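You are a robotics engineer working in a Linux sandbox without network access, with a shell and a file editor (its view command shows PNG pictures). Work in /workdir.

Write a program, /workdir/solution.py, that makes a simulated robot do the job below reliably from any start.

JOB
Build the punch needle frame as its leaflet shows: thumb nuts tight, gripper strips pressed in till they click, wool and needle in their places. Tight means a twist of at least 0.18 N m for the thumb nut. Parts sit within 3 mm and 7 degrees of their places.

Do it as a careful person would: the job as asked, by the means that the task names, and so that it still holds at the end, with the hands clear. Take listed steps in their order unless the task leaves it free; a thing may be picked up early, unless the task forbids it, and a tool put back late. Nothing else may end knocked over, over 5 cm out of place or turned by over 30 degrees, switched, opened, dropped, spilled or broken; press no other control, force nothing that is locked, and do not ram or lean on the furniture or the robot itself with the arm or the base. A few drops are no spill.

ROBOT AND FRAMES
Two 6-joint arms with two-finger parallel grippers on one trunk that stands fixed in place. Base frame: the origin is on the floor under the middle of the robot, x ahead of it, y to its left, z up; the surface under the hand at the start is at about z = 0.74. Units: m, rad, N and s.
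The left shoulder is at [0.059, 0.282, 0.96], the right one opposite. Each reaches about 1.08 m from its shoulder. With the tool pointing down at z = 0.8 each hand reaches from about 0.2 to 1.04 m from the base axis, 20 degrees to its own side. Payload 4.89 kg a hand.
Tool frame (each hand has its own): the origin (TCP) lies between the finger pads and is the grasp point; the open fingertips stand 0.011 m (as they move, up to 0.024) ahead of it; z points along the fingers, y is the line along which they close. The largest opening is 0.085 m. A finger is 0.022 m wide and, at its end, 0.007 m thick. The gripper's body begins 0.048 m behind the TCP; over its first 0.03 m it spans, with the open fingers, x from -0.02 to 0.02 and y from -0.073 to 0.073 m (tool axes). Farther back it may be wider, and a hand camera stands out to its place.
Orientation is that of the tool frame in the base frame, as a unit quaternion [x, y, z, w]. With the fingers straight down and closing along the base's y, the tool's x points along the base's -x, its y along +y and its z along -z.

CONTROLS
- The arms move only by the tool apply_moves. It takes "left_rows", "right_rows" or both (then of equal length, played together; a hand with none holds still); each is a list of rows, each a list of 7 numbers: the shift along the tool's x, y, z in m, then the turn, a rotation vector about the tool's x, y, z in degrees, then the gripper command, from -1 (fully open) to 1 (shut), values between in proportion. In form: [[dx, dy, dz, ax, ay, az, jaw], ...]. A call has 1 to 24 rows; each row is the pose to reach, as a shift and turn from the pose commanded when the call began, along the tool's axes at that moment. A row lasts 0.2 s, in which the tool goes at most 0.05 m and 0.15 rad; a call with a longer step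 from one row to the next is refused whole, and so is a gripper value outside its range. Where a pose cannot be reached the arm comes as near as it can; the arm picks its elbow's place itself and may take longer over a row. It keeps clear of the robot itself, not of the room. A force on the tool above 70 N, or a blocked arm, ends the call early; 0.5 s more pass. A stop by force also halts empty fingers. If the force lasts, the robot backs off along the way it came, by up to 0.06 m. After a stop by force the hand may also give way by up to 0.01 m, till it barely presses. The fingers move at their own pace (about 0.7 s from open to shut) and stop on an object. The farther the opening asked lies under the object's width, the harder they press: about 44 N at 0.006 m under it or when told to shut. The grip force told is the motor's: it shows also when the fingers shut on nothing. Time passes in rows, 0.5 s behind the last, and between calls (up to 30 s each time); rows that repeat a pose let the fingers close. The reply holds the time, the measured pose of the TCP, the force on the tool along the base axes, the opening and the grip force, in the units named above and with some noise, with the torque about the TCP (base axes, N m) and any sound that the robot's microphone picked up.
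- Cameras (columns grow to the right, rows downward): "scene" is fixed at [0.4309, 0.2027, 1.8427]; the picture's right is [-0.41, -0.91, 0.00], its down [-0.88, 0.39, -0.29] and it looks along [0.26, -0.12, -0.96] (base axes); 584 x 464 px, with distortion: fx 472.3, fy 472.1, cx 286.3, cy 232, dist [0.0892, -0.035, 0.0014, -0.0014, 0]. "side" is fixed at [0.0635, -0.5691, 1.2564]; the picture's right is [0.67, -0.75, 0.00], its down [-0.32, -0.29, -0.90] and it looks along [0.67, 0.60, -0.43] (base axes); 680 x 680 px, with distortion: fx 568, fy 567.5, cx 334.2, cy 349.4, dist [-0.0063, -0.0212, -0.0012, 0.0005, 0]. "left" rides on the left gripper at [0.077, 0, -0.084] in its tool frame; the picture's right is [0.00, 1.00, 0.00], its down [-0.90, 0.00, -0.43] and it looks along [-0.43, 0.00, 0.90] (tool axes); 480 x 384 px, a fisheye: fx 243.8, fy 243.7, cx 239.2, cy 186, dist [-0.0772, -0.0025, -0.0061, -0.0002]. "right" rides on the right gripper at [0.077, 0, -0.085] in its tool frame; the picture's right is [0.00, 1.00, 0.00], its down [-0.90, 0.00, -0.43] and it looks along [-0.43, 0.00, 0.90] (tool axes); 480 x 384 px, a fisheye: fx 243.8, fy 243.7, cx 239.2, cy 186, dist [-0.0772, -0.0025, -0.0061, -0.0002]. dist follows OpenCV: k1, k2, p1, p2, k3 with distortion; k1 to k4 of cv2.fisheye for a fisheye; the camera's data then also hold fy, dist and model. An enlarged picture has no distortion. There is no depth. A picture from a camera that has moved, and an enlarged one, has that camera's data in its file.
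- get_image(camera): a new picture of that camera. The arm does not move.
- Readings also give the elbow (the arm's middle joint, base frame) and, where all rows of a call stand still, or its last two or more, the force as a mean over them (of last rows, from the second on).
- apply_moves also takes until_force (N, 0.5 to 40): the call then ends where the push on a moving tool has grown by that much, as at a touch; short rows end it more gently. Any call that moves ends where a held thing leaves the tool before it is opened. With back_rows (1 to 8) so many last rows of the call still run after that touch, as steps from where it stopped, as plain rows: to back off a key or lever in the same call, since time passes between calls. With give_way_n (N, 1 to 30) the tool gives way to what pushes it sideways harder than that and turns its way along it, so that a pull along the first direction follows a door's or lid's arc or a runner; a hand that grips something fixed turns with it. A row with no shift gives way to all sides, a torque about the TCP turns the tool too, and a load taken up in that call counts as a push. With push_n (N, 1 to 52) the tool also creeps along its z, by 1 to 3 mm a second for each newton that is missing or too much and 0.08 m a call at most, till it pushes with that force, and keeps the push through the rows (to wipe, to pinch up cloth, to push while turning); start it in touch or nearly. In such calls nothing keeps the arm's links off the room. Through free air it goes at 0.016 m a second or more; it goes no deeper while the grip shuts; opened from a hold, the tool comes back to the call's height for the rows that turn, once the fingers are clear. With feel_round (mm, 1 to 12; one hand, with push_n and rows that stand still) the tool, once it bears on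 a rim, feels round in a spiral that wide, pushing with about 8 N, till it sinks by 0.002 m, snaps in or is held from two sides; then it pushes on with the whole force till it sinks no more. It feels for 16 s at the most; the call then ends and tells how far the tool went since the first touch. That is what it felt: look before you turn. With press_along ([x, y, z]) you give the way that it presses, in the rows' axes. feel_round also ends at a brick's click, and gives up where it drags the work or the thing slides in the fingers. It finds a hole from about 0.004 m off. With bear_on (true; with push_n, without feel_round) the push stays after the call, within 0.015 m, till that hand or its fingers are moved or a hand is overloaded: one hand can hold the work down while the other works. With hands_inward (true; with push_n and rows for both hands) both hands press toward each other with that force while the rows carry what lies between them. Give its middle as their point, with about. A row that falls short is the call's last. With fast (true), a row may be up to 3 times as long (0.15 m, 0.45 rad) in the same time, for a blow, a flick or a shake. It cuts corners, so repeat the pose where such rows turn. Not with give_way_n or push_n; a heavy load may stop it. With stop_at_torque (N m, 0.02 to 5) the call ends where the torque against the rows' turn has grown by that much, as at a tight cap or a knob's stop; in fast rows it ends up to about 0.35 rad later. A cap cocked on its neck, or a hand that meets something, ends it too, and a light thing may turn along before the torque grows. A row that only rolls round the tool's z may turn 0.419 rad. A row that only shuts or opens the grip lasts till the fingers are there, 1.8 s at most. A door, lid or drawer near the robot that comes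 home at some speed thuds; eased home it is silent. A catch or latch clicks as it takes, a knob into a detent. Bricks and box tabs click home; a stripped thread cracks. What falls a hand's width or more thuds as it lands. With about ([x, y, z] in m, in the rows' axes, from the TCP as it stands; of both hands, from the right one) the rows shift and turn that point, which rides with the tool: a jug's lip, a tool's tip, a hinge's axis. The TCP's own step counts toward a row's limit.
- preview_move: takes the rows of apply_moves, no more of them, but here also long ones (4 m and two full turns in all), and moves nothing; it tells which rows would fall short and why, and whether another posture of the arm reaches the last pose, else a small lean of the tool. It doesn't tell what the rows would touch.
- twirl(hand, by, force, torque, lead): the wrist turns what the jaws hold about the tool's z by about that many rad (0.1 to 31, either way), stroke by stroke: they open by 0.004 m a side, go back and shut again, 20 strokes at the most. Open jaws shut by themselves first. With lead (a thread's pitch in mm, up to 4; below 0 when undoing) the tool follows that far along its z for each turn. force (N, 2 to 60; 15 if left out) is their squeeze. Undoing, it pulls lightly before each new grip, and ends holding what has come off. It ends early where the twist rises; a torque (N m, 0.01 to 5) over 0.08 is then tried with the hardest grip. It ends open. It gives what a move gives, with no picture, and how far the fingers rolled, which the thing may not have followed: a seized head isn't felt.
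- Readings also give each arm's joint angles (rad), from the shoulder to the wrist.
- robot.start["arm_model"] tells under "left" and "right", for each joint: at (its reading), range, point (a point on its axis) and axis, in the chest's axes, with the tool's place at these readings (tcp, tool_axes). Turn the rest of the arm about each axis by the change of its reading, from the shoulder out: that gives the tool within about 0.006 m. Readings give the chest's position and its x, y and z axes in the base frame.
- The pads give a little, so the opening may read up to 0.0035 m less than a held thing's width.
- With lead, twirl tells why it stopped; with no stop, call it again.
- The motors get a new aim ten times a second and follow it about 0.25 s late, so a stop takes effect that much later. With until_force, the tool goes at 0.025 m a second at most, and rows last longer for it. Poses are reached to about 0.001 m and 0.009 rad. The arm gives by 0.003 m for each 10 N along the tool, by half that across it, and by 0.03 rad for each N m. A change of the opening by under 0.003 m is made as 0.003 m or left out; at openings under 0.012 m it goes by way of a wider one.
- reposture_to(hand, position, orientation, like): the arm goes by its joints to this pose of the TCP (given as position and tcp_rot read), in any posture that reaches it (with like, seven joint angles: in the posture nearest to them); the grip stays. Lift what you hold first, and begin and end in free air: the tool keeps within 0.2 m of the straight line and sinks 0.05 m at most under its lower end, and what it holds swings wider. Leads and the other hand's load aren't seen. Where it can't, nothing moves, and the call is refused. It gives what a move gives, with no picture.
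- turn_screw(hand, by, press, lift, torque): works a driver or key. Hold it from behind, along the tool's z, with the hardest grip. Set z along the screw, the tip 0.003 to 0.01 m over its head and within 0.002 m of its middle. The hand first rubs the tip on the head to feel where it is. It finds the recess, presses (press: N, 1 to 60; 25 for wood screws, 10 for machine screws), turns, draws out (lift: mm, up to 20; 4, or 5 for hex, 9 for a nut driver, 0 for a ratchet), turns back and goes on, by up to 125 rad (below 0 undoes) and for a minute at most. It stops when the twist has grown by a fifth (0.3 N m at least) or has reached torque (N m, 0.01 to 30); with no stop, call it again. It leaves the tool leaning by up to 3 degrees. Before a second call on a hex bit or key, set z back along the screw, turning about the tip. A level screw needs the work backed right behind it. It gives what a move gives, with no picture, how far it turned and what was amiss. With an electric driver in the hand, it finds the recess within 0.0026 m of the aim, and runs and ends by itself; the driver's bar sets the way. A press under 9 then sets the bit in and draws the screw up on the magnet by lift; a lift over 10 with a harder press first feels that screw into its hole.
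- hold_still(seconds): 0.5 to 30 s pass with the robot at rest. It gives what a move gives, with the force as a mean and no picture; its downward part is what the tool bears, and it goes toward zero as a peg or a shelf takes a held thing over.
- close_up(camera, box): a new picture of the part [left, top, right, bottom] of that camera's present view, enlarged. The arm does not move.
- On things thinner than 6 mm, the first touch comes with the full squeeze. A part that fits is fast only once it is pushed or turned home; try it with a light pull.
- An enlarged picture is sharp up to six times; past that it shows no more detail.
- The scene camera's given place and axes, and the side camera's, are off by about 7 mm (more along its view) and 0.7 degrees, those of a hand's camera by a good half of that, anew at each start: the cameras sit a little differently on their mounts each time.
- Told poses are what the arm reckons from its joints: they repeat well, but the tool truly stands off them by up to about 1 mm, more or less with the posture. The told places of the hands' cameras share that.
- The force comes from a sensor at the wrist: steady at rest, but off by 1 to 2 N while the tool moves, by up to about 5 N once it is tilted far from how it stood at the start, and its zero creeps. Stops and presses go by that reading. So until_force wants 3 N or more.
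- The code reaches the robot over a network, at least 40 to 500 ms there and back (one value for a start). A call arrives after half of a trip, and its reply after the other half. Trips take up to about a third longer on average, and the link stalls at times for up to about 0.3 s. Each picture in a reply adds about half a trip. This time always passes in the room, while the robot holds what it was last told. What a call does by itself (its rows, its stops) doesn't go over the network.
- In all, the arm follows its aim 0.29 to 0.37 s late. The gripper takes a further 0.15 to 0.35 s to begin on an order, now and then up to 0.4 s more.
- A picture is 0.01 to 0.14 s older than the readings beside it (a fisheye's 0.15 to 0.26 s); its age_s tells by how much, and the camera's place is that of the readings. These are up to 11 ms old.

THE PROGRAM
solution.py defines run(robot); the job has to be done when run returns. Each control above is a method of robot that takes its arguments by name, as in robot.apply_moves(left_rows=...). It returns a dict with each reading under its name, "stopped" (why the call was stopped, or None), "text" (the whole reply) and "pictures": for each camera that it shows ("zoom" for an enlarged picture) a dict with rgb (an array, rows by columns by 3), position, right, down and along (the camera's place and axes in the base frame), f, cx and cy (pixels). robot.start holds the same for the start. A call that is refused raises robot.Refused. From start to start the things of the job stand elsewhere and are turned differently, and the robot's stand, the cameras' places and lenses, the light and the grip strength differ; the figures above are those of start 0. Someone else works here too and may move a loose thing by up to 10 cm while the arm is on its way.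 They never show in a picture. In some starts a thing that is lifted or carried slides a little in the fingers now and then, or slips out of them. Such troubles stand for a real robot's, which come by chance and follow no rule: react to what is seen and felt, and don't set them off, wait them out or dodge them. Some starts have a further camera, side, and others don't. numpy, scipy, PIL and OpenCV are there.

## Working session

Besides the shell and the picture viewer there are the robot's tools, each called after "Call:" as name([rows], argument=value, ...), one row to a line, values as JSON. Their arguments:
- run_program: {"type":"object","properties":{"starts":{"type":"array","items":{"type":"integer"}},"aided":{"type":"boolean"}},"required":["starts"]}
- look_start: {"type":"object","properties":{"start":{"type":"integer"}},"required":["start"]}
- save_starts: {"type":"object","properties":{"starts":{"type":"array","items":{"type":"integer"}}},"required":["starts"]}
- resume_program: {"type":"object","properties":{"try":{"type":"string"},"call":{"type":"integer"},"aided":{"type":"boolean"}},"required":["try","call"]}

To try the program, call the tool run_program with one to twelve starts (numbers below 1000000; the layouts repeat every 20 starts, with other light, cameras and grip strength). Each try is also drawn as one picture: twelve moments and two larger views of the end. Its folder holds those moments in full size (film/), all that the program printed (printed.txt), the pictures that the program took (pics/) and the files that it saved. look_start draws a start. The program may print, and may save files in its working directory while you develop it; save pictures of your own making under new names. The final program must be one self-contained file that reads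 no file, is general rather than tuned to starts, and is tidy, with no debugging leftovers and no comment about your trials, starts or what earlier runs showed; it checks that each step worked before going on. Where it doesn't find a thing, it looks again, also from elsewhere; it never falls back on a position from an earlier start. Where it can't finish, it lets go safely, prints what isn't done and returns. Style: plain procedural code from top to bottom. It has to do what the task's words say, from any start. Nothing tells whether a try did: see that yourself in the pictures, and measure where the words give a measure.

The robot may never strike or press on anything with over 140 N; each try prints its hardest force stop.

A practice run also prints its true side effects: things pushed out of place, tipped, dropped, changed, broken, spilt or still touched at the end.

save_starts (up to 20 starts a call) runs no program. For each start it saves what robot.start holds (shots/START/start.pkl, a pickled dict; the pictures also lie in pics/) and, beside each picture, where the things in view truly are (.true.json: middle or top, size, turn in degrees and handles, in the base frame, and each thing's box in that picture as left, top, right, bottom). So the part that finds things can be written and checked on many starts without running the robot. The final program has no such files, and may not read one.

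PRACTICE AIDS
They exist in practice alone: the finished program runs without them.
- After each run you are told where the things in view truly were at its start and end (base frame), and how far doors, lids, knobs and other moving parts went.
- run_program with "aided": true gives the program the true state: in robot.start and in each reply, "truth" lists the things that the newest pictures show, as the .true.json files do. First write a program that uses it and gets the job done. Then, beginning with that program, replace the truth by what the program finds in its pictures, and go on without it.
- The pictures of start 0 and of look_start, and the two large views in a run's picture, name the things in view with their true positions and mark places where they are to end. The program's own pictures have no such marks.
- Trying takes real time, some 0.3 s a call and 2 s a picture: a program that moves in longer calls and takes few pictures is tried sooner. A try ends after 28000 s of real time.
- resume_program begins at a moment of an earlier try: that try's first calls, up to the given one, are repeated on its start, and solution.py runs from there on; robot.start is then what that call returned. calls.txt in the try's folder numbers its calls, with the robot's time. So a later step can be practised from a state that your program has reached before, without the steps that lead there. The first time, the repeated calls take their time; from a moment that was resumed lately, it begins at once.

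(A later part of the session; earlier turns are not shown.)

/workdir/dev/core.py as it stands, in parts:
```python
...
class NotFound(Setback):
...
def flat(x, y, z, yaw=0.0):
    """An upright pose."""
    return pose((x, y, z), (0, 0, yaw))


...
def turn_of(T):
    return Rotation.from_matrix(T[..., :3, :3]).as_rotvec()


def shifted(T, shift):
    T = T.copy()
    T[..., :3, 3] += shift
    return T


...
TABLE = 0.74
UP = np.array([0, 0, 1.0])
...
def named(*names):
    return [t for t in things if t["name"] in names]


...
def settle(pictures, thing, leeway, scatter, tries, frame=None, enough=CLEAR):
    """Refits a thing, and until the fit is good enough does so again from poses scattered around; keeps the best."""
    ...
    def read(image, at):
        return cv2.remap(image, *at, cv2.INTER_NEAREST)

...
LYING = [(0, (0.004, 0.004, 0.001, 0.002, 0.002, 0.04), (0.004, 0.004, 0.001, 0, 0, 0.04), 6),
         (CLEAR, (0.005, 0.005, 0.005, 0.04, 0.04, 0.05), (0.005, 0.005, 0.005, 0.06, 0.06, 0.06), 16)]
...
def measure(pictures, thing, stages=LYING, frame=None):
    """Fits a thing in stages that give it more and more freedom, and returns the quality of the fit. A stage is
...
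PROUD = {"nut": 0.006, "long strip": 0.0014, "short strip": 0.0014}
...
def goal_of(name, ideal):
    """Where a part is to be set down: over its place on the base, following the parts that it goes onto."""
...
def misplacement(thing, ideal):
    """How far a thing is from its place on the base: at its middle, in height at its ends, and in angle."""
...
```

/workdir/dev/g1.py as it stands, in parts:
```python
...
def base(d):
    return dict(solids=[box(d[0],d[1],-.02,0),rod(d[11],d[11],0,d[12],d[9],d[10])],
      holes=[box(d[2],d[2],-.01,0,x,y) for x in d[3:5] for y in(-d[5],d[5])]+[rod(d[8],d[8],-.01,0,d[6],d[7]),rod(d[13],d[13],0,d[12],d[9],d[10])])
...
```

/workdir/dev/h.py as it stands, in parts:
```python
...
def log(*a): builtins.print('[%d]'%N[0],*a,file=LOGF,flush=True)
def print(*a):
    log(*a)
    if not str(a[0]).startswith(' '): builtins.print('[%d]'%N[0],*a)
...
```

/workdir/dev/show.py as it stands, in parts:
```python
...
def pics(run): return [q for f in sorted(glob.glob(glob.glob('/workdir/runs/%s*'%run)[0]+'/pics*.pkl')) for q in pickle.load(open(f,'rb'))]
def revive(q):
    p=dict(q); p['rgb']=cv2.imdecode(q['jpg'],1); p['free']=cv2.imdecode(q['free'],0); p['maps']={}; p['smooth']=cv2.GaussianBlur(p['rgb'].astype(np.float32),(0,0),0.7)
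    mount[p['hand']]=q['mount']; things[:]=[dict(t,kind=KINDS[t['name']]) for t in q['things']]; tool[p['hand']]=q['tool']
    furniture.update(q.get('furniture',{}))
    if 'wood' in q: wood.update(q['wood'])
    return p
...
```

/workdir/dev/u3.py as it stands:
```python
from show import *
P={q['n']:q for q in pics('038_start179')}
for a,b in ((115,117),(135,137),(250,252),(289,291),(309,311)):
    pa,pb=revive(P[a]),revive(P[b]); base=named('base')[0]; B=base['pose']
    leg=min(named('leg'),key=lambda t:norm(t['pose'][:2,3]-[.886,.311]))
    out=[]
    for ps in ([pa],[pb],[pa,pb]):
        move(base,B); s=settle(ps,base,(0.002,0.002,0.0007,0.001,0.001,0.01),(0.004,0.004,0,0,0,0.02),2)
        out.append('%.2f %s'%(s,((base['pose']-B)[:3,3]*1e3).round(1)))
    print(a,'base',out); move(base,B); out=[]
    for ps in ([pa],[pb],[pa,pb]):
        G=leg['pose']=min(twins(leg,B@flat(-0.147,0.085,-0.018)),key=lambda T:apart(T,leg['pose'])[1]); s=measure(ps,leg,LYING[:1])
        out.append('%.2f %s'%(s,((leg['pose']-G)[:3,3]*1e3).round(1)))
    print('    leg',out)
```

```bash
cd /workdir; cat src/p2_see.py | sed -n 420,700p
```

```text
                shows = unhidden(picture, screens(picture, strip), seen_as, line)
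                shows &= ~hidden(kind["own"], line, inv(seen_as)[:3, 3], 0)
                if shows.sum() > 60:
                    grey = sample(picture["rgb"], pixels(picture, put(seen_as, line[shows])))[0].mean(1)
                    steps = np.clip(np.diff(grey), -60, 60)
                    strongest = max(strongest, abs((steps * np.exp(2j * np.pi * along[shows][1:] / 0.004)).mean()))
            ripple += strongest
        ripples.append(ripple)
    if max(ripples) < 2:
        ripples = [-roll[2, 2] for roll in rolls]
    strip["pose"] = rolls[int(np.argmax(ripples))]


def nearer_hand(point):
    return "left" if point[1] > 0.05 else "right"


def picture_of(hand, thing, margin=0.02):
    return snap(hand, put(thing["pose"], thing["kind"]["hull"]), margin)


def two_views(hand, thing, margin):
    """Pictures of a thing from aslant and from above."""
    yaw, pictures = np.arcsin(length_of(thing)[1]), []
    for lean in ((0.4 * HANDS[hand], 0, 0), (0, 0, 0)):
        like = flat(0, 0, 0, yaw) @ DOWN @ pose(turn=lean)
        travel(hand, viewpoint(hand, middle_of(thing), 0.19 + 0.35 * thing["kind"]["size"], like))
        pictures.append(picture_of(hand, thing, margin))
    return pictures


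def measure(pictures, thing, stages=LYING, frame=None):
    """Fits a thing in stages that give it more and more freedom, and returns the quality of the fit. A stage is
    run only if the quality so far is under its bar, and counts only if it does clearly better."""
    start, score = thing["pose"], -1
    for bar, leeway, scatter, tries in stages:
        if score < bar:
            kept, thing["pose"] = thing["pose"], thing["pose"] if score > GOOD else start
            freer = settle(pictures, thing, leeway, scatter, tries, frame)
            thing["pose"], score = (thing["pose"], freer) if freer > score + 0.06 else (kept, score)
    return score


def share_shown(picture, thing):
    """How much of a thing's outline a picture would show."""
    seen_as = inv(eye_of(picture)) @ thing["pose"]
    edges = outline(thing["kind"], inv(seen_as)[:3, 3])
    return unhidden(picture, screens(picture, thing), seen_as, edges[:, :3]).mean()


def scan_along(picture, thing, pads):
    """The pose that fits best of those that a held thing comes to by sliding along its length."""
    start, size, trials = thing["pose"], thing["kind"]["size"], []
    for shift in np.arange(-size / 3, size / 3, 0.005):
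        thing["pose"] = shifted(start, shift * start[:3, 2 if thing["kind"]["folds"] > 2 else 0])
        trials.append((refit([picture], thing, HELD[1][1], 0.003, pads), thing["pose"]))
    return max(trials, key=lambda pair: pair[0])[1]


def reconsider(pictures, thing, score):
    """Tries whether a thing lies upside down or, if its fit is not clear, otherwise than was thought."""
    rivals = [turned(thing["pose"], np.pi * thing["pose"][:3, 0], middle_of(thing))] * (thing["name"] == "nut")
    forget(thing)
    if score < CLEAR:
        rivals += [T for _, T in upset_guesses(pictures[-1], thing["name"], middle_of(thing), 0.04)]
    trials = [dict(thing, pose=T) for T in rivals]
    trials = [(refit(pictures, trial, UNSURE, 0.004), trial) for trial in trials]
    things.append(thing)
    for better, trial in sorted(trials, key=lambda pair: -pair[0]):
        before, thing["pose"] = thing["pose"], trial["pose"]
        if better > max(score + 0.03, GOOD) and has_room(thing):
            return measure(pictures, thing)
        thing["pose"] = before
    return score


def examine(thing):
    """Measures a loose thing from two sides; forgets it, and returns None, if the pictures do not bear it out."""
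    for _ in range(2):
        expected = middle_of(thing)
        try:
            pictures = two_views(nearer_hand(expected), thing, 0.03)
        except Setback:
            return forget(thing)
        score = reconsider(pictures, thing, measure(pictures, thing))
        if score < GOOD or norm(middle_of(thing) - expected) < 0.012:
            break
    if "strip" in thing["name"]:
        find_pins(pictures, thing)
        score = measure(pictures, thing)
    if score < GOOD:
        return forget(thing)
    thing["quality"] = score
    level(thing)
    return thing


def examine_around(thing):
    """Measures anew the loose parts that a thing which has gone astray may have pushed."""
    hull = put(thing["pose"], thing["kind"]["hull"])
    for other in named(*LOOSE_PARTS):
        gap = distances(other["kind"]["own"], put(inv(other["pose"]), hull)).min()
        if other is not thing and other["seat"] is None and gap < 0.01 and not (examine(other) and has_room(other)):
            lose(other)


def level(thing):
    """Takes a thing that lies nearly flat, and nearly on a floor or in its socket, to do so exactly."""
    T, middle = thing["pose"], middle_of(thing)
    axis = np.abs(T[2, :3]).argmax()
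    lean = np.cross(T[:3, axis] * np.sign(T[2, axis]), UP)
    if norm(lean) < 0.05 and norm(lean) * thing["kind"]["size"] < 0.004:
        thing["pose"] = turned(T, lean, middle)
        sockets = [(rack["pose"] @ socket)[:3, 3] for rack in named("rack")
                   for name, socket in SOCKETS if name == thing["name"]]
        support = max([*floor_at(middle[None])] + [z for *xy, z in sockets if norm(middle[:2] - xy) < 0.01])
        gap = put(thing["pose"], thing["kind"]["hull"])[:, 2].min() - support
        thing["pose"] = shifted(thing["pose"], -gap * UP * (abs(gap) < 0.0035))


def overview():
    """The fixed camera's picture of the table, with both hands out of the way."""
    for hand in HANDS:
        with suppress(Setback):
            park(hand)
    height, width = link["cameras"]["scene"]["rgb"].shape[:2]
    shot = call("close_up", camera="scene", box=[0, 0, width, height])["pictures"]["zoom"]
    return dict(shot, smooth=cv2.GaussianBlur(np.float32(shot["rgb"]), (0, 0), 1))


def changes():
    """The likeliest places where something has turned up on the table since the overview that was kept."""
    before, now = link["overview"], overview()
    differs = np.uint8(norm(now["smooth"] - before["smooth"], axis=2) > 15)
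    count, blots, _, centres = cv2.connectedComponentsWithStats(cv2.dilate(differs, np.ones((5, 5))))
    detail = [norm(np.gradient(shot["smooth"], axis=(0, 1)), axis=(0, 3)) for shot in (before, now)]
    gained = np.bincount(blots.ravel(), (detail[1] - detail[0]).ravel())
    rays = np.c_[(centres - [now["cx"], now["cy"]]) / now["f"], np.ones(count)]
    rays = rays @ [now["right"], now["down"], now["along"]]
    points = now["position"] + rays / rays[:, 2:] * (TABLE + 0.02 - now["position"][2])
    on_table = (np.abs(points - named("base")[0]["pose"][:3, 3])[:, :2] < (0.33, 0.75)).all(1)
    on_table &= ~hidden(pack(hand_bodies("left") + hand_bodies("right")), points, now["position"], -0.02)
    return [points[k] for k in np.argsort(-gained) if k > 0 and gained[k] > 150 and on_table[k]][:3]


def hunt(name, hint, everywhere):
    """Searches for such a thing from two sides: where something has turned up, then near the hint or all over
    the table. A find that is not clear counts only if no better one is made. None if there is none."""
    centre, size, finds = named("base")[0]["pose"][:3, 3], KINDS[name]["size"], []
    signs = sorted(changes(), key=lambda sign: norm(sign - hint))
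    points = grid(centre[0] + np.array([-0.24, 0.02]), centre[1] + np.arange(-2, 3) * 0.27, [TABLE])
    points = [np.r_[hint[:2], TABLE], *points[np.argsort(norm(points - hint, axis=1))][:None if everywhere else 2]]
    narrow = 0.05 + size / 3
    for places, distance, radius in ((signs, 0.27 + size / 2, narrow), (points, 0.38, 0.19)):
        for yaw, point in itertools.product((0, 1.5), places):
            with suppress(Setback):
                picture = look(nearer_hand(point), point, distance, 0.55 * distance, flat(0, 0, 0, yaw) @ DOWN)
                thing = spot([(picture, point, radius)], name, upset=True)
                if thing and examine(thing):
                    forget(thing)
                    backed = any(norm((middle_of(thing) - sign)[:2]) < narrow for sign in signs)
                    merit = thing["quality"] + 0.2 * backed
                    finds += [dict(thing, merit=merit, stray=merit < 0.85)] * has_room(thing)
            if finds and finds[-1]["quality"] > CLEAR:
                break
        if any(thing["merit"] > CLEAR for thing in finds):
            break
    if not finds:
        return None
    found = max(finds, key=lambda thing: thing["merit"])
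    things.append(found)
    examine_around(found)
    return found


def lean_leaflet(foot, width):
    """Takes the leaflet to lean back from that pose on the table."""
    furniture["leaflet"] = box(width, 200, 0, 320, y=100)[None], foot @ pose(turn=(-0.47, 0, 0))


def find_leaflet(base):
    """Finds the leaflet's foot behind the base, as the clearest step from mat to paper that is of its length."""
    point, feet = put(base["pose"], (0, 0.17, -0.024)), []
    picture = look(nearer_hand(point), point, 0.45, 0.3)
    across_foot = grid(np.arange(-32, 33) / 100, (-0.003, 0.003), [0])
    for y, yaw in grid(np.arange(0.13, 0.24, 0.002), np.arange(-0.2, 0.2, 0.01)):
        foot = base["pose"] @ flat(0, y, -0.024, yaw)
        grey = sample(picture["smooth"], pixels(picture, put(inv(eye_of(picture)) @ foot, across_foot)))[0].mean(1)
        steps = np.convolve(np.clip(grey[1::2] - grey[::2], 0, 50), np.ones(42) / 42, "valid")
        feet.append((steps.max(), foot @ flat((steps.argmax() - 11.5) / 100, -0.007, 0)))
    step, foot = max(feet, key=lambda pair: pair[0])
    if step > 30:
        lean_leaflet(foot, 480)


def find_base():
    """Finds the base and sets up both hand cameras on it."""
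    for x, y, yaw in ((0.72, 0.1, 0), (0.62, -0.15, 0), (0.62, 0.35, 0), (0.72, 0.1, 1.5), (0.55, 0.1, -1.5)):
        point = np.array([x, y, TABLE])
        picture = look(nearer_hand(point), point, 0.5, 0.3, flat(0, 0, 0, yaw) @ DOWN)
        base = spot([(picture, point, 0.2)], "base", leeway=UNSURE)
        if base:
            base["pose"] = flat(*base["pose"][:2, 3], TABLE + 0.024, turn_of(base["pose"])[2])
            lean_leaflet(base["pose"] @ flat(0, 0.13, -0.024), 560)
            try:
                for hand in HANDS:
                    calibrate(hand, base)
                return base
            except Setback:
                forget(base)
                del furniture["leaflet"]
    raise Setback("the base was not found")


def check_trays():
    """Looks whether a tray has been moved; what is in it has then moved with it."""
    for holder in named("wide tray", "narrow tray"):
        before = holder["pose"]
        contents = [t for t in named("rack", *HOLDS) if not t["hand"] and is_over(holder, middle_of(t))]
        with suppress(Setback):
            relocate(look(nearer_hand(before[:3, 3]), before[:3, 3], 0.45, 0.28), holder)
        for thing in contents:
            thing["pose"] = holder["pose"] @ inv(before) @ thing["pose"]


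def survey(base):
    """Finds the trays around the base, and the parts in and near them."""
    views, racks = [], []
    for hand, x, y, name in (("right", -0.06, -0.33, "wide tray"), ("right", -0.2, 0, "narrow tray"),
                             ("left", -0.05, 0.36, "wide tray")):
        point = np.r_[base["pose"][:2, 3] + [x, y], TABLE]
        for yaw in (0, 1.5):
            views.append((look(hand, point, 0.45, 0.26, flat(0, 0, 0, yaw) @ DOWN), point, 0.3))
            holder = spot([(views[-1][0], point, 0.14)], name)
            if holder:
                holder["pose"] = flat(*holder["pose"][:2, 3], TABLE, turn_of(holder["pose"])[2])
                break
    for holder, (picture, _, _), yaw in itertools.product(named("wide tray"), views, (0, np.pi)):
        T = holder["pose"] @ flat(0, 0, 0, yaw)
        trials = [dict(name=name, kind=KINDS[name], pose=T @ socket) for name, socket in SOCKETS]
        racks.append((np.mean([refit([picture], trial, CLOSE, 0.002) for trial in trials]), T))
    if racks and max(score for score, _ in racks) > 0.3:
        T = max(racks, key=lambda pair: pair[0])[1]
        for name, socket in [("rack", np.eye(4))] + SOCKETS:
            add(name, T @ socket)
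    for name, count in LOOSE_PARTS.items():
        for _ in range(count):
            spot(views, name, upset="strip" in name)
```

```bash
cd /workdir/dev; python3 u3.py; cd ..; grep -n "def finger_on" -A32 src/p3_plan.py; for s in 168 169 172 179 166 170 175 165; do echo == $s; grep -E "press_on|OFFSET|Setback" runs/038_start$s*/log.txt | cut -c1-120; done
```

```text
115 base ['0.97 [-0.9 -1.   0.5]', '0.99 [ 0.3  1.  -0.2]', '0.19 [-0.7 -0.7  1. ]']
    leg ['0.72 [-0.2 -1.8 -0.3]', '0.58 [ 0.1  1.  -0.9]', '0.46 [-0.8 -0.   0.7]']
135 base ['0.97 [ 0.4 -0.7  0.2]', '1.00 [-0.2  1.2 -0.2]', '0.10 [ 0.2 -0.8 -0. ]']
    leg ['0.71 [ 0.5 -1.5 -0.1]', '0.71 [-0.  1. -1.]', '0.46 [-0.2  0.5  0.2]']
250 base ['0.75 [-0.4 -0.5 -0.5]', '0.86 [-0.5  1.3 -0. ]', '0.10 [-0.4 -0.4 -0.4]']
    leg ['0.70 [-0.6 -0.9 -0.7]', '0.56 [-0.7  1.7 -0.1]', '0.50 [-1.1  0.6  0.2]']
289 base ['0.73 [ 0.3 -1.3 -0.2]', '0.87 [-0.4  1.5 -0.1]', '0.18 [ 0.1 -1.3 -0.3]']
    leg ['0.70 [ 0.  -1.2 -0.1]', '0.74 [-0.5  2.2 -1. ]', '0.40 [-0.8  1.4  0.3]']
309 base ['0.75 [-0.1 -1.8 -0.2]', '0.86 [0.5 0.6 0.1]', '0.18 [ 0.1 -1.7 -0. ]']
    leg ['0.70 [-0.1 -1.8 -0.2]', '0.54 [ 0.4  1.2 -0.7]', '0.37 [-0.8  0.   0.6]']
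225:def finger_on(thing, shift=(0, 0, 0), alongs=(0, -0.3, 0.3), asides=(0, -0.003, 0.003, -0.006, 0.006)):
226-    """The hand and the tool pose with which shut fingertips bear on a thing's top, and can move by shift; or None.
227-    They may be off its middle by those shares of its length, and aside."""
228-    hull, packed, balls = put(thing["pose"], thing["kind"]["hull"]), obstacles(thing), gripper_balls(0)
229-    length, corners, options = length_of(thing), np.vstack([shell(block, 0.05) for block in gripper(0)[:2]]), []
230-    for along, aside, lean, yaw in itertools.product(alongs, asides, LEANS, COMPASS):
231-        point = middle_of(thing) + along * thing["kind"]["size"] * length
232-        point[2] = hull[norm((hull - point)[:, :2], axis=1) < 0.015, 2].max(initial=TABLE)
233-        T = pose(turn=lean) @ flat(0, 0, 0, yaw + np.arcsin(length[1])) @ DOWN
234-        tips = put(T, corners)
235-        T = shifted(T, point + aside * np.cross(UP, length) - tips[tips[:, 2] < tips[:, 2].min() + 1e-4].mean(0))
236-        cost = norm(lean) * (1 + 500 * abs(aside)) + abs(along) + 20 * abs(aside)
237-        options += [(cost + np.dot(apart(aim[hand], T), (0.3, 0.03)), hand, T) for hand in HANDS]
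238-    for _, hand, T in sorted(options, key=lambda option: option[0]):
239-        sliding = [T, *slide(T, shifted(T, shift), 0.012)]
240-        way = np.array([shifted(S, height * UP) for S in sliding for height in (0, 0.04)])
241-        spare, roll, _, joints = posture(hand, way)
242-        if (spare.min() > 0.005 and np.abs(roll).max() < 2.4 and arm_clearance(packed, joints).min() > 0.01
243-                and all(clearance(packed, S, balls, 0.002) >= 0.002 for S in way)):
244-            return hand, T
245-    return None
246-
247-
248-def slides(thing):
249-    """Ways to slide a thing, each as its first shift and its whole shift: straight ones, the short ones first,
250-    then those that lead along a side of the base and round the corner."""
251-    axes = np.array([length_of(thing), np.cross(UP, length_of(thing))])
252-    sizes = (np.array([0, 20, 40, 60, 90, 120]), np.array([0, 3, 6, 10, 15, 22, 40, 70]))
253-    for shift in sorted(grid(*[np.unique([-size, size]) / 1000 for size in sizes]) @ axes, key=norm)[1:]:
254-        yield shift, shift
255-    sides = named("base")[0]["pose"][:3, :2].T
256-    for far, aside in grid((0.1, -0.1, 0.15, -0.15, 0.2, -0.2), (0.014, -0.014, 0.02, -0.02, 0.03, -0.03)):
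257-        for along, across in (sides, sides[::-1]):
== 168
[650]    OFFSET 0.003
[672]    press_on (0, 0.3, -0.3) (22, 36, 50) 1.5 False
[678]    press_on [0.3] () -11.5 False
[682]    press_on [-0.3] () -11.5 False
[682] Setback: the long strip does not click in.
[734] Setback: the left hand has no clear way.
[783]    OFFSET -0.0025
[809]    press_on (0, 0.3, -0.3) (22, 36, 50) 1.7 True
[825]    OFFSET -0.0025
[849]    press_on (0, 0.3, -0.3) (22, 36, 50) -0.3 True
[878]    OFFSET 0.003
[913]    press_on (0, 0.3, -0.3) (22, 36, 50) 0.3 False
[920]    press_on [0.3] () -1.2 False
[926]    press_on [-0.3] () 2.0 False
[946]    press_on (0, 0.3, -0.3) (22, 36, 50) 0.5 False
[952]    press_on [0.3] () -1.8 False
[958]    press_on [-0.3] () 2.3 False
[978]    press_on (0, 0.3, -0.3) (22, 36, 50) 0.6 False
[978] Setback: the short strip does not click in.
[1023]    press_on (0, 0.3, -0.3) (22, 36, 50) 0.7 True
[1124]    press_on (0, 0.3, -0.3) (22, 36, 50) -0.0 True
== 169
[682]    OFFSET 0.002
[705]    press_on (0, 0.3, -0.3) (22, 36, 50) 0.5 True
[726]    OFFSET 0.0025
[749]    press_on (0, 0.3, -0.3) (22, 36, 50) 1.6 True
[780]    OFFSET 0.0025
[823]    press_on (0, 0.3, -0.3) (22, 36, 50) 2.6 False
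[829]    press_on [0.3] () 0.4 False
[835]    press_on [-0.3] () 4.5 False
[840] Setback: the fingertips did not find what they were to slide.
[855] Setback: there is no way to take the short strip.
[899]    press_on (0, 0.3, -0.3) (22, 36, 50) -0.2 True
[929]    OFFSET -0.003
[952]    press_on (0, 0.3, -0.3) (22, 36, 50) 2.0 False
[957]    press_on [0.3] () 0.8 False
[963]    press_on [-0.3] () 3.7 False
[982]    press_on (0, 0.3, -0.3) (22, 36, 50) 1.9 False
[988]    press_on [0.3] () 0.0 False
[994]    press_on [-0.3] () 4.2 False
[1014]    press_on (0, 0.3, -0.3) (22, 36, 50) 1.9 False
[1014] Setback: the short strip does not click in.
[1056]    press_on (0, 0.3, -0.3) (22, 36, 50) -0.9 True
== 172
[55] Setback: the spindle has slipped out.
[89] Setback: the fingers missed the spindle.
[115] Setback: the fingers missed the spindle.
[246] Setback: the leg has slipped out.
[796]    OFFSET 0.002
[851]    press_on (0, 0.3, -0.3) (22, 36, 50) -0.1 True
[879]    OFFSET -0.0025
[901]    press_on (0, 0.3, -0.3) (22, 36, 50) 1.1 True
[941]    OFFSET -0.003
[967]    press_on (0, 0.3, -0.3) (22, 36, 50) 2.6 False
[972]    press_on [0.3] () 0.5 False
[978]    press_on [-0.3] () 4.7 False
[998]    press_on (0, 0.3, -0.3) (22, 36, 50) 2.5 False
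[1002]    press_on [0.3] () 0.7 False
[1008]    press_on [-0.3] () 4.5 False
[1028]    press_on (0, 0.3, -0.3) (22, 36, 50) 2.3 False
[1028] Setback: the short strip does not click in.
[1072]    press_on (0, 0.3, -0.3) (22, 36, 50) -0.8 True
[1089]    OFFSET -0.0025
[1111]    press_on (0, 0.3, -0.3) (22, 36, 50) 1.6 True
== 179
[119] Setback: the base did not show where it was.
[139] Setback: the base did not show where it was.
[254] Setback: the base did not show where it was.
[293] Setback: the base did not show where it was.
[313] Setback: the base did not show where it was.
[534] Setback: the base did not show where it was.
[811]    OFFSET -0.002
[832]    press_on (0, 0.3, -0.3) (22, 36, 50) 0.6 True
[848]    OFFSET 0.003
[874]    press_on (0, 0.3, -0.3) (22, 36, 50) 1.3 False
[880]    press_on [0.3] () 3.3 False
[886]    press_on [-0.3] () -0.6 False
[905]    press_on (0, 0.3, -0.3) (22, 36, 50) 1.8 False
[910]    press_on [0.3] () 3.3 False
[916]    press_on [-0.3] () 0.1 False
[932]    press_on (0, 0.3, -0.3) (22, 36, 50) -0.2 True
[961]    OFFSET -0.002
[997]    press_on (0, 0.3, -0.3) (22, 36, 50) 3.1 False
[1003]    press_on [0.3] () 1.1 False
[1008]    press_on [-0.3] () 4.7 False
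[1027]    press_on (0, 0.3, -0.3) (22, 36, 50) 2.7 False
[1032]    press_on [0.3] () 1.1 False
[1037]    press_on [-0.3] () 4.1 False
[1041] Setback: the fingertips did not find what they were to slide.
[1087]    press_on (0, 0.3, -0.3) (22, 36, 50) -0.3 True
[1104]    OFFSET 0.0025
[1125]    press_on (0, 0.3, -0.3) (22, 36, 50) 1.5 True
== 166
[691]    OFFSET -0.002
[715]    press_on (0, 0.3, -0.3) (22, 36, 50) -0.3 True
[731]    OFFSET -0.003
[768]    press_on (0, 0.3, -0.3) (22, 36, 50) 0.9 False
[774]    press_on [0.3] () 2.8 False
[781]    press_on [-0.3] () -1.5 False
[796]    press_on (0, 0.3, -0.3) (22, 36, 50) -1.7 True
[813]    OFFSET -0.0025
[849]    press_on (0, 0.3, -0.3) (22, 36, 50) 2.1 True
[865]    OFFSET -0.002
[889]    press_on (0, 0.3, -0.3) (22, 36, 50) -0.7 True
== 170
[654]    OFFSET 0.0025
[678]    press_on (0, 0.3, -0.3) (22, 36, 50) 0.7 False
[684]    press_on [0.3] () 2.8 False
[689]    press_on [-0.3] () -0.8 False
[728]    OFFSET 0.003
[750]    press_on (0, 0.3, -0.3) (22, 36, 50) 0.9 True
[778]    OFFSET 0.002
[803]    press_on (0, 0.3, -0.3) (22, 36, 50) 2.4 True
[835]    OFFSET -0.002
[859]    press_on (0, 0.3, -0.3) (22, 36, 50) 0.7 True
== 175
[238] Setback: the fingers missed the long rail.
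[716]    OFFSET 0.003
[746]    OFFSET 0.003
[770]    press_on (0, 0.3, -0.3) (22, 36, 50) 1.1 True
[787]    OFFSET -0.002
[812]    press_on (0, 0.3, -0.3) (22, 36, 50) 0.6 True
[826]    OFFSET 0.002
[852]    press_on (0, 0.3, -0.3) (22, 36, 50) 1.7 False
[858]    press_on [0.3] () 4.1 False
[864]    press_on [-0.3] () 0.0 False
[870] Setback: the fingertips did not find what they were to slide.
[916]    press_on (0, 0.3, -0.3) (22, 36, 50) 1.4 True
== 165
[409] Setback: the fingers met something on their way to the nut.
[655]    OFFSET -0.002
[682]    OFFSET 0.002
[707]    press_on (0, 0.3, -0.3) (22, 36, 50) 5.1 False
[713]    press_on [0.3] () 3.6 False
[719]    press_on [-0.3] () 3.8 False
[719] Setback: the long strip does not click in.
[742]    press_on (0, 0.3, -0.3) (22, 36, 50) 0.5 True
[770]    OFFSET 0.003
[796]    press_on (0, 0.3, -0.3) (22, 36, 50) 0.0 True
[826]    OFFSET 0.002
[844]    press_on (0, 0.3, -0.3) (22, 36, 50) 0.1 True
```

```bash
cd /workdir; cat dev/show.py | head -70; cat dev/h.py | head -120; grep -E "confirm|check_base" runs/038_start179*/log.txt | head -30 | cut -c1-170
```

```text
#!/usr/bin/env python3
"""show.py run n1 n2 ... : pictures of these calls with the best (green) and first (magenta) fits; -r raw; -a all things"""
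import sys,glob,pickle; sys.path.insert(0,'/workdir/dev')
from core import *
import core
def pics(run): return [q for f in sorted(glob.glob(glob.glob('/workdir/runs/%s*'%run)[0]+'/pics*.pkl')) for q in pickle.load(open(f,'rb'))]
def revive(q):
    p=dict(q); p['rgb']=cv2.imdecode(q['jpg'],1); p['free']=cv2.imdecode(q['free'],0); p['maps']={}; p['smooth']=cv2.GaussianBlur(p['rgb'].astype(np.float32),(0,0),0.7)
    mount[p['hand']]=q['mount']; things[:]=[dict(t,kind=KINDS[t['name']]) for t in q['things']]; tool[p['hand']]=q['tool']
    furniture.update(q.get('furniture',{}))
    if 'wood' in q: wood.update(q['wood'])
    return p
def over(im,p,name,T,col,s):
    S=inv(eye_of(p))@T; e=outline(KINDS[name],inv(S)[:3,3]); at=pixels(p,put(S,e[:,:3]))
    for x,y in at:
        if abs(x)<2000 and abs(y)<2000: cv2.circle(im,(int((x+.5)*s),int((y+.5)*s)),1,col,-1)
def sheet(ims,cols,f='/tmp/s.png'):
    h=max(i.shape[0] for i in ims); w=max(i.shape[1] for i in ims); ims=[cv2.copyMakeBorder(i,0,h-i.shape[0],0,w-i.shape[1],0) for i in ims]
    while len(ims)%cols: ims.append(0*ims[0])
    cv2.imwrite(f,np.vstack([np.hstack(ims[i:i+cols]) for i in range(0,len(ims),cols)])[:,:,::-1])
if __name__=='__main__':
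    P=pics(sys.argv[1]); ims=[]; ns=[int(a) for a in sys.argv[2:] if a.isdigit()]; s=1 if len(ns)>2 else 1.4
    for n in ns:
        q=min(P,key=lambda q:abs(q['n']-n)); p=revive(q); im=cv2.resize(p['rgb'],None,fx=s,fy=s)
        if '-a' in sys.argv:
            for t in things: over(im,p,t['name'],t['pose'],(0,255,255),s)
        if '-r' not in sys.argv:
            for name in {f[0] for f in q['fits']}-({'base'} if '-b' not in sys.argv else set()):
                F=[f for f in q['fits'] if f[0]==name]; over(im,p,name,max(F,key=lambda f:f[2])[1],(0,255,0),s)
        cv2.putText(im,'%d %s %s'%(q['n'],q['by'],' '.join('%.2f'%f[2] for f in q['fits'][:3])),(4,16),0,0.5,(255,255,0),1); ims.append(im)
    sheet(ims,min(3,len(ims)) if len(ims)!=4 else 2)
def ck(run,i):
    S=pickle.load(open(glob.glob('/workdir/runs/%s*/ck%02d.pkl'%(run,i))[0],'rb')); things[:]=[dict(t,kind=KINDS[t['name']]) for t in S['things']]
    for d,k in((mount,'mount'),(wood,'wood'),(aim,'aim'),(jaws,'jaws'),(readings,'readings')): d.update(S[k])
    tool.update(aim); furniture.update(S.get('furniture',{})); return S


# ======== development harness ========
import pickle,time,base64,zlib,sys,builtins,traceback
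np.set_printoptions(precision=1,suppress=True,linewidth=200)
LOGF=open('log.txt','w'); N=[0]; PICS=[]; T0=time.time()
def log(*a): builtins.print('[%d]'%N[0],*a,file=LOGF,flush=True)
def print(*a):
    log(*a)
    if not str(a[0]).startswith(' '): builtins.print('[%d]'%N[0],*a)
_call=call
def call(control,**a):
    N[0]+=1
    r=_call(control,**a)
    h=a.get('hand') or ('left' if 'left_rows' in a else 'right')
    opts={k:v for k,v in a.items() if 'rows' not in k and k not in('box','camera','press_along')}
    if control not in('close_up','get_image'):
        skip=('left_','right_','chest','clock','left ','right ')
        extra=[l for l in r['text'].split('\n') if l.strip() and (not l.startswith(skip)) and 'allow' not in l and 'stops so far' not in l]
        if opts or r['stopped'] or extra or VERBOSE or norm(r[h+'_contact_force'])>8:
            log('     .',control,h,opts,'p',tool[h][:3,3]*1e3,'F',r[h+'_contact_force'],'M',r[h+'_wrist_torque'],'w %.1f g %.0f'%(1e3*r[h+'_opening'],r[h+'_grip_force']),'STOP:'+r['stopped'][:150] if r['stopped'] else '',' / '.join(extra)[:400])
    return r
VERBOSE=False
_snap=snap
def snap(*a,**k):
    p=_snap(*a,**k); q={k:v for k,v in p.items() if k not in('smooth','maps','rgb','free')}
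    q.update(n=N[0],jpg=cv2.imencode('.png',p['rgb'])[1],free=cv2.imencode('.png',p['free'])[1],tool=tool[p['hand']].copy(),by=sys._getframe(1).f_code.co_name+'<'+sys._getframe(2).f_code.co_name,things=state_things(),fits=[],furniture=dict(furniture),mount=mount[p['hand']].copy(),wood=dict(wood))
    p['rec']=q; PICS.append(q); return p
def state_things(): return [{k:v for k,v in t.items() if k!='kind'} for t in things]
def logged(f):
    def g(pictures,thing,*a,**k):
        b=thing['pose']; fr=sys._getframe(1); who=fr.f_code.co_name; s=f(pictures,thing,*a,**k)
        if who=='measure': who=fr.f_back.f_code.co_name
        if who not in('spot','survey','settle','<listcomp>') and not (who in ('reconsider','relocate') and f.__name__=='refit'):
            fr=tool[thing['hand']] if thing.get('hand') else np.eye(4); m=thing['kind']['middle']
            log('    fit',who,thing['name'],'%.2f'%s,'d',fr[:3,:3].T@(put(thing['pose'],m)-put(b,m))*1e3,np.round(fr[:3,:3].T@turn_of(thing['pose']@inv(b))*1e3).astype(int),'at',thing['pose'][:3,3]*1e3,np.round(thing.get('ripples',[]),1) if who=='examine' and 'ripples' in thing else '')
            for p in pictures:
                if 'rec' in p: p['rec']['fits'].append((thing['name'],thing['pose'].copy(),float(s)))
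        return s
    return g
refit=logged(refit); settle=logged(settle)
def _init(self,m): Exception.__init__(self,m); log('    !',m)
Setback.__init__=_init
_trim=trim
def trim(hand,target,about=None):
    e=lambda:(tool[hand]@inv(target)); ab=target[:3,3] if about is None else about
    b=((put(e(),ab)-ab)*1e3,turn_of(e())*1e3); _trim(hand,target,about); log('    trim',*b,'->',(put(e(),ab)-ab)*1e3,turn_of(e())*1e3)
_plan=plan
def plan(thing,goal):
    t=time.time(); w=_plan(thing,goal)
    if w: T=w['twin']@w['holds'][0][0]; log('  plan',thing['name'],w['hand'],'pass'*(len(w['holds'])-1),'' if w['goal'] is goal else 'relay','cost %.2f lean %d open %.0f'%(w['cost'],np.degrees(np.arccos(-T[2,2].clip(-1,1)))+.5,w['opening']*1e3),'grasp',w['holds'][0][0][:3,3]*1e3,'%.0fs'%(time.time()-t))
    return w
_close_on=close_on
def close_on(hand,thing,*a):
    try: _close_on(hand,thing,*a)
    finally: log('    closed w %.1f g %.0f'%(readings[hand+'_opening']*1e3,readings[hand+'_grip_force']),readings[hand+'_contact_force'])
_tighten=tighten
def tighten(hand,nut):
    n=N[0]; _tighten(hand,nut); log('    tight',readings[hand+'_wrist_torque'],readings[hand+'_contact_force'],'calls',N[0]-n)
def checkpoint(i):
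    cams={h:{k:(v if k!='rgb' else v[:,:,:0]) for k,v in link['cameras'][h].items()} for h in (*HANDS,'scene')}
    pickle.dump(dict(i=i,n=N[0],things=state_things(),mount=mount,wood=wood,aim=aim,jaws=jaws,cameras=cams,clicks=clicks,furniture=furniture,readings={k:v for k,v in readings.items() if k not in('pictures','truth','arm_model')}),open('ck%02d.pkl'%i,'wb')); log('CHECKPOINT',i,'%.0fs'%(time.time()-T0))
def restore(robot,blob):
    S=pickle.loads(zlib.decompress(base64.b64decode(blob))); link.update(robot=robot,cameras=S['cameras']); N[0]=S['n']
    things[:]=[dict({'stray':False,'ideal':None,'trouble':0,'origin':t['pose']},**t,kind=KINDS[t['name']]) for t in S['things']]
    for d,k in((mount,'mount'),(wood,'wood'),(aim,'aim'),(jaws,'jaws'),(readings,'readings')): d.update(S[k])
    clicks[:]=S.get('clicks',[]); furniture.update(S.get('furniture',{})); note(robot.start)
    if S.get('synthetic'):
        for h in HANDS: aim[h]=tool[h]; jaws[h]=readings[h+'_opening']
    link['overview']=overview(); return S['i']
def save_pics():
    for k in range(0,len(PICS),60): pickle.dump(PICS[k:k+60],open('pics%02d.pkl'%(k//60),'wb'))
RESUME=None; LAST=99
def run(robot):
    try:
        first=0
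        if RESUME: first=restore(robot,RESUME)
        else:
            prepare(robot)
            for h in HANDS: log(h,mount[h][:3,3]*1e3,turn_of(mount[h])*1e3)
            log('survey',[(t['name'],round(float(t["quality"]),2)) for t in things if "quality" in t])
        seats=[p for S in STEPS for p in S]
        global advance
        _adv=advance; done=[first]
        def advance(name,ideal):
            if fresh[0]: checkpoint(done[0]); fresh[0]=False
            log('==',done[0],name); ok=_adv(name,ideal)
            if ok: done[0]+=1; fresh[0]=True
            return ok
        fresh=[True]
        for S in STEPS:
            todo=missing(S)[:max(0,LAST+1-done[0])]
            do_step(todo)
            if missing(todo): print('LEFT',[n for n,_ in missing(todo)]); break
        checkpoint(99); print('DONE',done[0],'%.0fs'%(time.time()-T0))
        for h in HANDS: park(h)
    except Setback as e: print('GAVE UP',e)
    except Exception: log(traceback.format_exc()); raise
    finally: save_pics()
_work_in=work_in
def work_in(hand,thing,goal):
    a=still_to_go(thing,goal); _work_in(hand,thing,goal); log('   lower',thing['name'],'%.1f -> %.1f'%(a*1e3,still_to_go(thing,goal)*1e3))
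_tap_on=tap_on
def tap_on(hand,thing,goal,s):
    a=still_to_go(thing,goal); n=N[0]; o=(thing['pose']-goal)[:3,3]*1e3; _tap_on(hand,thing,goal,s); log('   tap %.1f -> %.1f taps %d'%(a*1e3,still_to_go(thing,goal)*1e3,(N[0]-n)//2),o,(thing['pose']-goal)[:3,3]*1e3)
_confirm0=confirm
def confirm(hand,thing,felt):
    try: _confirm0(hand,thing,felt)
    finally: log('   confirm',thing['name'],felt,np.array(misplacement(thing,thing['ideal']))*1e3)
_click_in=click_in
def click_in(strip):
    global VERBOSE
    VERBOSE=True
    try: _click_in(strip)
    finally: VERBOSE=False
_changes=changes; SCENES=[]
def changes():
    b=link['overview']; r=_changes(); log('  signs',[(p[:2]*1e3).round().tolist() for p in r])
    pickle.dump((N[0],{k:v for k,v in b.items() if k!='smooth'},{k:v for k,v in LASTOV[0].items() if k!='smooth'},r),open('sign%04d.pkl'%N[0],'wb')); return r
_overview=overview; LASTOV=[None]
[51]     fit check_base base 0.80 d [ 0.9  1.1 -0.2] [ 0  0 -1] at [804.5 163.8 763.8] 
[62]     fit check_base base 0.96 d [-0.2 -0.4  0.1] [0 0 2] at [804.2 163.4 764.1] 
[62]     fit confirm spindle 0.88 d [-0.5 -0.6 -0.4] [0 0 0] at [864.7  28.3 744.8] 
[62]    confirm spindle True [0.8 0.4 0.4]
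[80]     fit check_base base 0.98 d [ 0.2 -1.1 -0.1] [ 0  0 -1] at [804.4 162.4 763.9] 
[106]     fit check_base base 0.99 d [-0.8  0.3 -0.1] [0 0 4] at [803.6 162.7 763.9] 
[117]     fit check_base base 0.19 d [-0.7 -0.7  0.9] [ 0  0 -4] at [802.9 162.  764.9] 
[119]    confirm leg True [0.5 1.  3.6]
[121]     fit check_base base 1.00 d [-0.1 -0.   0.1] [0 0 1] at [803.5 162.6 764.1] 
[137]     fit check_base base 0.10 d [ 0.2 -0.8  0.1] [0 0 0] at [803.7 161.8 764.1] 
[139]    confirm leg False [ 0.4  0.1 21.2]
[141]     fit check_base base 1.00 d [-0.2 -0.4  0.1] [0 0 0] at [803.2 162.2 764.1] 
[170]     fit check_base base 0.99 d [ 0.3  0.7 -0.2] [0 0 0] at [803.6 163.  763.8] 
[180]     fit check_base base 0.96 d [-0.3 -0.4 -0.5] [0 0 2] at [803.3 162.5 763.5] 
[180]     fit confirm leg 0.59 d [-0.4  0.2  0. ] [0 0 4] at [889.   80.9 745.5] 
[180]    confirm leg True [0.4 0.  3.7]
[202]     fit check_base base 0.80 d [-0.2  0.1 -0.1] [ 0  0 -2] at [803.1 162.7 763.9] 
[212]     fit check_base base 0.62 d [ 0.  -0.3 -0.1] [0 0 1] at [803.1 162.4 763.9] 
[212]     fit confirm leg 0.51 d [0.3 0.1 0.1] [0 0 7] at [716.6 308.4 746. ] 
[212]    confirm leg True [0.3 0.1 7.4]
[231]     fit check_base base 0.97 d [ 1.5  0.1 -0.1] [ 0  0 -6] at [804.5 162.5 763.9] 
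[242]     fit check_base base 0.70 d [-0.6 -0.2  0. ] [0 0 2] at [803.9 162.3 764. ] 
[242]     fit confirm leg 0.54 d [0.2 0.1 0.9] [  1   0 -14] at [719.8  78.7 747. ] 
[242]    confirm leg True [ 0.2  1.  14.5]
[252]     fit check_base base 0.10 d [-0.4 -0.4 -0.4] [0 0 3] at [803.5 162.  763.6] 
[254]    confirm leg False [ 1.2  1.1 28.4]
[256]     fit check_base base 0.85 d [-0.4  0.2  0.1] [0 0 4] at [803.5 162.5 764.1] 
[280]     fit check_base base 0.99 d [-0.1  0.3 -0. ] [ 0  0 -1] at [803.5 162.9 764. ] 
[291]     fit check_base base 0.17 d [ 0.1 -1.3 -0.3] [0 0 2] at [803.5 161.6 763.7] 
[293]    confirm leg True [ 0.8  2.1 32.1]
```

```bash
cd /workdir/dev; cat > u4.py <<'EOF'
from show import *
import os
LW=((0.002,0.002,0.0007,0.001,0.001,0.01),(0.004,0.004,0,0,0,0.02),2)
def reset(base): 
    base['pose']=flat(*base['pose'][:2,3],TABLE+0.024,turn_of(base['pose'])[2])
for run in sys.argv[1:]:
    P=[q for q in pics(run)]
    L=open(glob.glob('/workdir/runs/%s*'%run)[0]+'/log.txt').read().split('\n')
    conf={int(l[1:l.index(']')]):l for l in L if '] ' in l and 'fit check_base' in l}
    for i,q in enumerate(P[:-1]):
        if q['by']!='picture_of<two_views' or P[i+1]['by']!=q['by'] or not any(f[0]=='base' for f in q['fits']) or not any(f[0]=='base' for f in P[i+1]['fits']): continue
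        if i and P[i-1]['by']==q['by'] and P[i-1]['fits'] and q['fits'][0][2]==P[i-1]['fits'][0][2]: continue
        out=[]
        for mode in (0,1):
            pa,pb=revive(q),revive(P[i+1]); base=named('base')[0]
            cand=[t for t in things if t.get('ideal') is not None and t['seat'] is None and not t['hand']]
            th=min(cand,key=lambda t:norm((base['pose']@t['ideal']-t['pose'])[:3,3]))
            if mode==0:
                reset(base); s=[settle([pa,pb],base,*LW)]
            else:
                s=[];B=[]
                for p in (pa,pb):
                    reset(base); s.append(settle([p],base,*LW)); B.append(base['pose'])
                pa['told']=B[1]@inv(B[0])@pa['told']
            th['pose']=shifted(goal_of(th['name'],th['ideal']),-PROUD.get(th['name'],0)*UP)
            sc=measure([pa,pb],th,LYING[:1]); o,h,a=misplacement(th,th['ideal'])
            out.append((min(s),sc,o*1e3,h*1e3))
        print(run,q['n'],th['name'].replace(' ','_'),*['%.2f'%v for o in out for v in o],flush=True)
EOF
ls ../runs | grep -E "^03[78]"; (timeout 560 python3 u4.py 038_start165 038_start166 038_start167 038_start168 038_start169 038_start179 > /tmp/u4a.txt 2>&1 &  timeout 560 python3 u4.py 038_start170 038_start171 038_start172 038_start175 038_start176 038_start193 > /tmp/u4b.txt 2>&1; wait); cat /tmp/u4a.txt | head -50; wc -l /tmp/u4?.txt
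```

```text
037_start153
037_start158
037_start159
037_start160
037_start161
037_start162
037_start163
037_start164
037_start173
037_start174
037_start178
037_start179
038_start165
038_start166
038_start167
038_start168
038_start169
038_start170
038_start171
038_start172
038_start175
038_start176
038_start179
038_start193
038_start165 63 spindle 0.99 0.88 0.58 0.43 0.99 0.88 0.72 0.40
038_start165 96 leg 0.97 0.85 0.19 0.09 0.97 0.85 0.21 0.01
038_start165 127 leg 0.95 0.72 0.12 0.57 0.94 0.78 0.24 0.17
038_start165 160 leg 0.79 0.79 0.15 0.35 0.79 0.67 0.33 0.28
038_start165 190 leg 0.72 0.77 0.63 0.07 0.74 0.83 0.55 0.25
038_start165 220 long_rail 0.86 0.82 1.23 0.52 0.86 0.83 1.10 0.32
038_start165 251 long_rail 0.80 0.72 1.22 0.49 0.80 0.72 1.24 0.54
038_start165 286 short_rail 0.86 0.88 0.89 0.16 0.86 0.88 0.84 0.22
038_start165 318 short_rail 0.79 0.79 0.43 1.83 0.79 0.79 0.35 1.85
038_start165 394 nut 0.77 0.81 1.02 0.08 0.77 0.82 1.15 0.03
038_start165 495 nut 0.82 0.73 1.65 0.22 0.83 0.68 1.57 0.09
038_start165 565 nut 0.72 0.74 1.73 0.04 0.73 0.76 1.73 0.45
038_start165 638 nut 0.66 0.65 1.52 0.01 0.64 0.63 1.73 0.14
038_start165 873 wool 0.59 0.65 0.22 0.26 0.56 0.71 0.62 0.60
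038_start165 902 needle 0.61 0.87 0.75 0.30 0.73 0.76 0.74 0.53
038_start166 63 spindle 0.94 0.88 0.30 0.38 0.99 0.88 0.27 0.45
038_start166 96 leg 0.97 0.73 0.47 0.03 0.97 0.72 0.17 0.50
038_start166 126 leg 0.97 0.77 0.92 0.31 0.96 0.81 0.65 0.10
038_start166 158 leg 0.66 0.61 0.73 0.60 0.66 0.55 0.62 0.47
038_start166 192 leg 0.68 0.80 1.05 0.56 0.71 0.83 0.60 0.20
038_start166 222 long_rail 0.76 0.65 0.13 0.09 0.76 0.65 0.09 0.18
038_start166 253 long_rail 0.75 0.78 1.26 0.10 0.75 0.78 1.27 0.18
038_start166 287 short_rail 0.81 0.77 1.09 0.46 0.82 0.79 0.95 0.57
038_start166 322 short_rail 0.80 0.80 0.94 0.27 0.79 0.82 1.02 0.16
038_start166 398 nut 0.77 0.78 1.40 0.35 0.77 0.77 1.39 0.40
038_start166 514 nut 0.68 0.76 1.70 0.26 0.70 0.77 1.70 0.44
038_start166 598 nut 0.64 0.66 0.09 0.02 0.64 0.73 0.20 0.25
038_start166 672 nut 0.59 0.77 2.35 0.39 0.59 0.77 2.18 0.01
038_start166 918 wool 0.50 0.78 0.34 0.59 0.53 0.76 0.39 1.04
038_start166 951 needle 0.60 0.88 1.88 0.22 0.60 0.85 1.73 0.54
038_start167 65 spindle 0.99 0.83 0.78 0.34 0.99 0.86 0.73 0.34
038_start167 95 leg 1.00 0.76 0.67 0.25 1.00 0.76 0.73 0.66
038_start167 127 leg 0.92 0.80 0.26 0.06 0.92 0.80 0.25 0.01
038_start167 158 leg 0.70 0.74 0.22 0.19 0.68 0.74 0.19 0.44
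038_start167 189 leg 0.70 0.71 0.32 0.39 0.71 0.73 0.45 0.25
038_start167 221 long_rail 0.84 0.81 0.32 0.05 0.84 0.81 0.29 0.05
038_start167 253 long_rail 0.84 0.80 0.54 0.39 0.84 0.81 0.61 0.14
038_start167 282 short_rail 0.83 0.91 0.10 0.42 0.83 0.91 0.09 0.52
038_start167 318 short_rail 0.79 0.91 1.20 0.43 0.80 0.89 1.10 0.03
038_start167 469 nut 0.73 0.79 1.07 0.09 0.78 0.79 0.94 0.28
038_start167 545 nut 0.84 0.84 0.50 0.21 0.84 0.84 0.52 0.23
038_start167 621 nut 0.78 0.85 0.20 0.08 0.78 0.80 0.14 0.33
038_start167 698 nut 0.77 0.77 0.46 0.03 0.81 0.82 0.57 0.16
038_start167 896 wool 0.69 0.89 0.41 0.18 0.72 0.90 0.31 0.32
038_start167 959 needle 0.79 0.84 0.72 0.12 0.80 0.84 0.65 0.11
038_start168 58 spindle 0.98 0.91 0.98 0.54 0.98 0.90 0.85 0.43
038_start168 89 leg 0.99 0.80 0.52 0.26 0.99 0.82 0.58 0.26
038_start168 120 leg 0.97 0.76 0.56 0.61 0.98 0.86 0.43 0.07
038_start168 151 leg 0.71 0.73 0.39 0.26 0.74 0.83 0.20 0.05
038_start168 181 leg 0.75 0.79 0.27 0.03 0.75 0.77 0.48 0.23
   96 /tmp/u4a.txt
   90 /tmp/u4b.txt
  186 total
```

```bash
cd /workdir; cat /tmp/u4?.txt > /tmp/u4.txt; python3 - <<'EOF'
import numpy as np
R=[l.split() for l in open('/tmp/u4.txt')]
A=np.array([[float(v) for v in r[3:]] for r in R])
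print('mean',A.mean(0).round(2)); print('min',A.min(0)); print('max',A.max(0)); print('5%',np.percentile(A,5,axis=0).round(2))
for r,a in zip(R,A):
    if a[[0,1,4,5]].min()<0.56 or a[[2,6]].max()>2.4 or a[[3,7]].max()>1.5: print(*r)
EOF
```

```text
mean [0.77 0.78 0.86 0.29 0.8  0.79 0.79 0.27]
min [0.1  0.   0.   0.   0.53 0.   0.   0.  ]
max [1.   0.95 2.73 1.83 1.   0.95 2.74 1.85]
5% [0.58 0.58 0.14 0.03 0.63 0.6  0.14 0.01]
038_start165 318 short_rail 0.79 0.79 0.43 1.83 0.79 0.79 0.35 1.85
038_start166 158 leg 0.66 0.61 0.73 0.60 0.66 0.55 0.62 0.47
038_start166 918 wool 0.50 0.78 0.34 0.59 0.53 0.76 0.39 1.04
038_start169 326 short_rail 0.78 0.88 2.73 1.08 0.79 0.86 2.74 1.05
038_start169 665 nut 0.73 0.83 2.53 0.28 0.71 0.85 2.51 0.04
038_start169 1085 wool 0.47 0.90 0.83 0.25 0.59 0.89 1.16 0.34
038_start179 115 leg 0.19 0.46 1.12 0.23 0.97 0.65 0.14 0.17
038_start179 135 leg 0.10 0.45 1.32 0.19 0.97 0.68 0.39 0.04
038_start179 178 leg 0.96 0.00 0.00 0.00 0.94 0.00 0.00 0.00
038_start179 240 leg 0.70 0.54 0.22 0.95 0.73 0.60 0.83 0.32
038_start179 250 leg 0.10 0.50 0.70 0.23 0.75 0.56 0.47 0.07
038_start179 289 leg 0.17 0.40 2.50 0.33 0.73 0.60 0.20 0.57
038_start179 309 leg 0.18 0.37 2.17 0.81 0.75 0.64 0.46 0.03
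038_start179 329 leg 0.73 0.53 0.43 0.16 0.74 0.60 0.23 0.09
038_start179 530 nut 0.42 0.59 1.15 0.23 0.71 0.69 1.36 0.50
038_start179 567 nut 0.46 0.64 1.00 0.66 0.69 0.70 1.33 0.42
038_start172 196 leg 0.79 0.67 1.34 1.52 0.99 0.76 0.50 0.24
038_start175 593 nut 0.70 0.79 2.49 0.36 0.69 0.84 2.59 0.08
038_start176 646 nut 0.74 0.70 2.47 0.43 0.77 0.75 2.37 0.27
```

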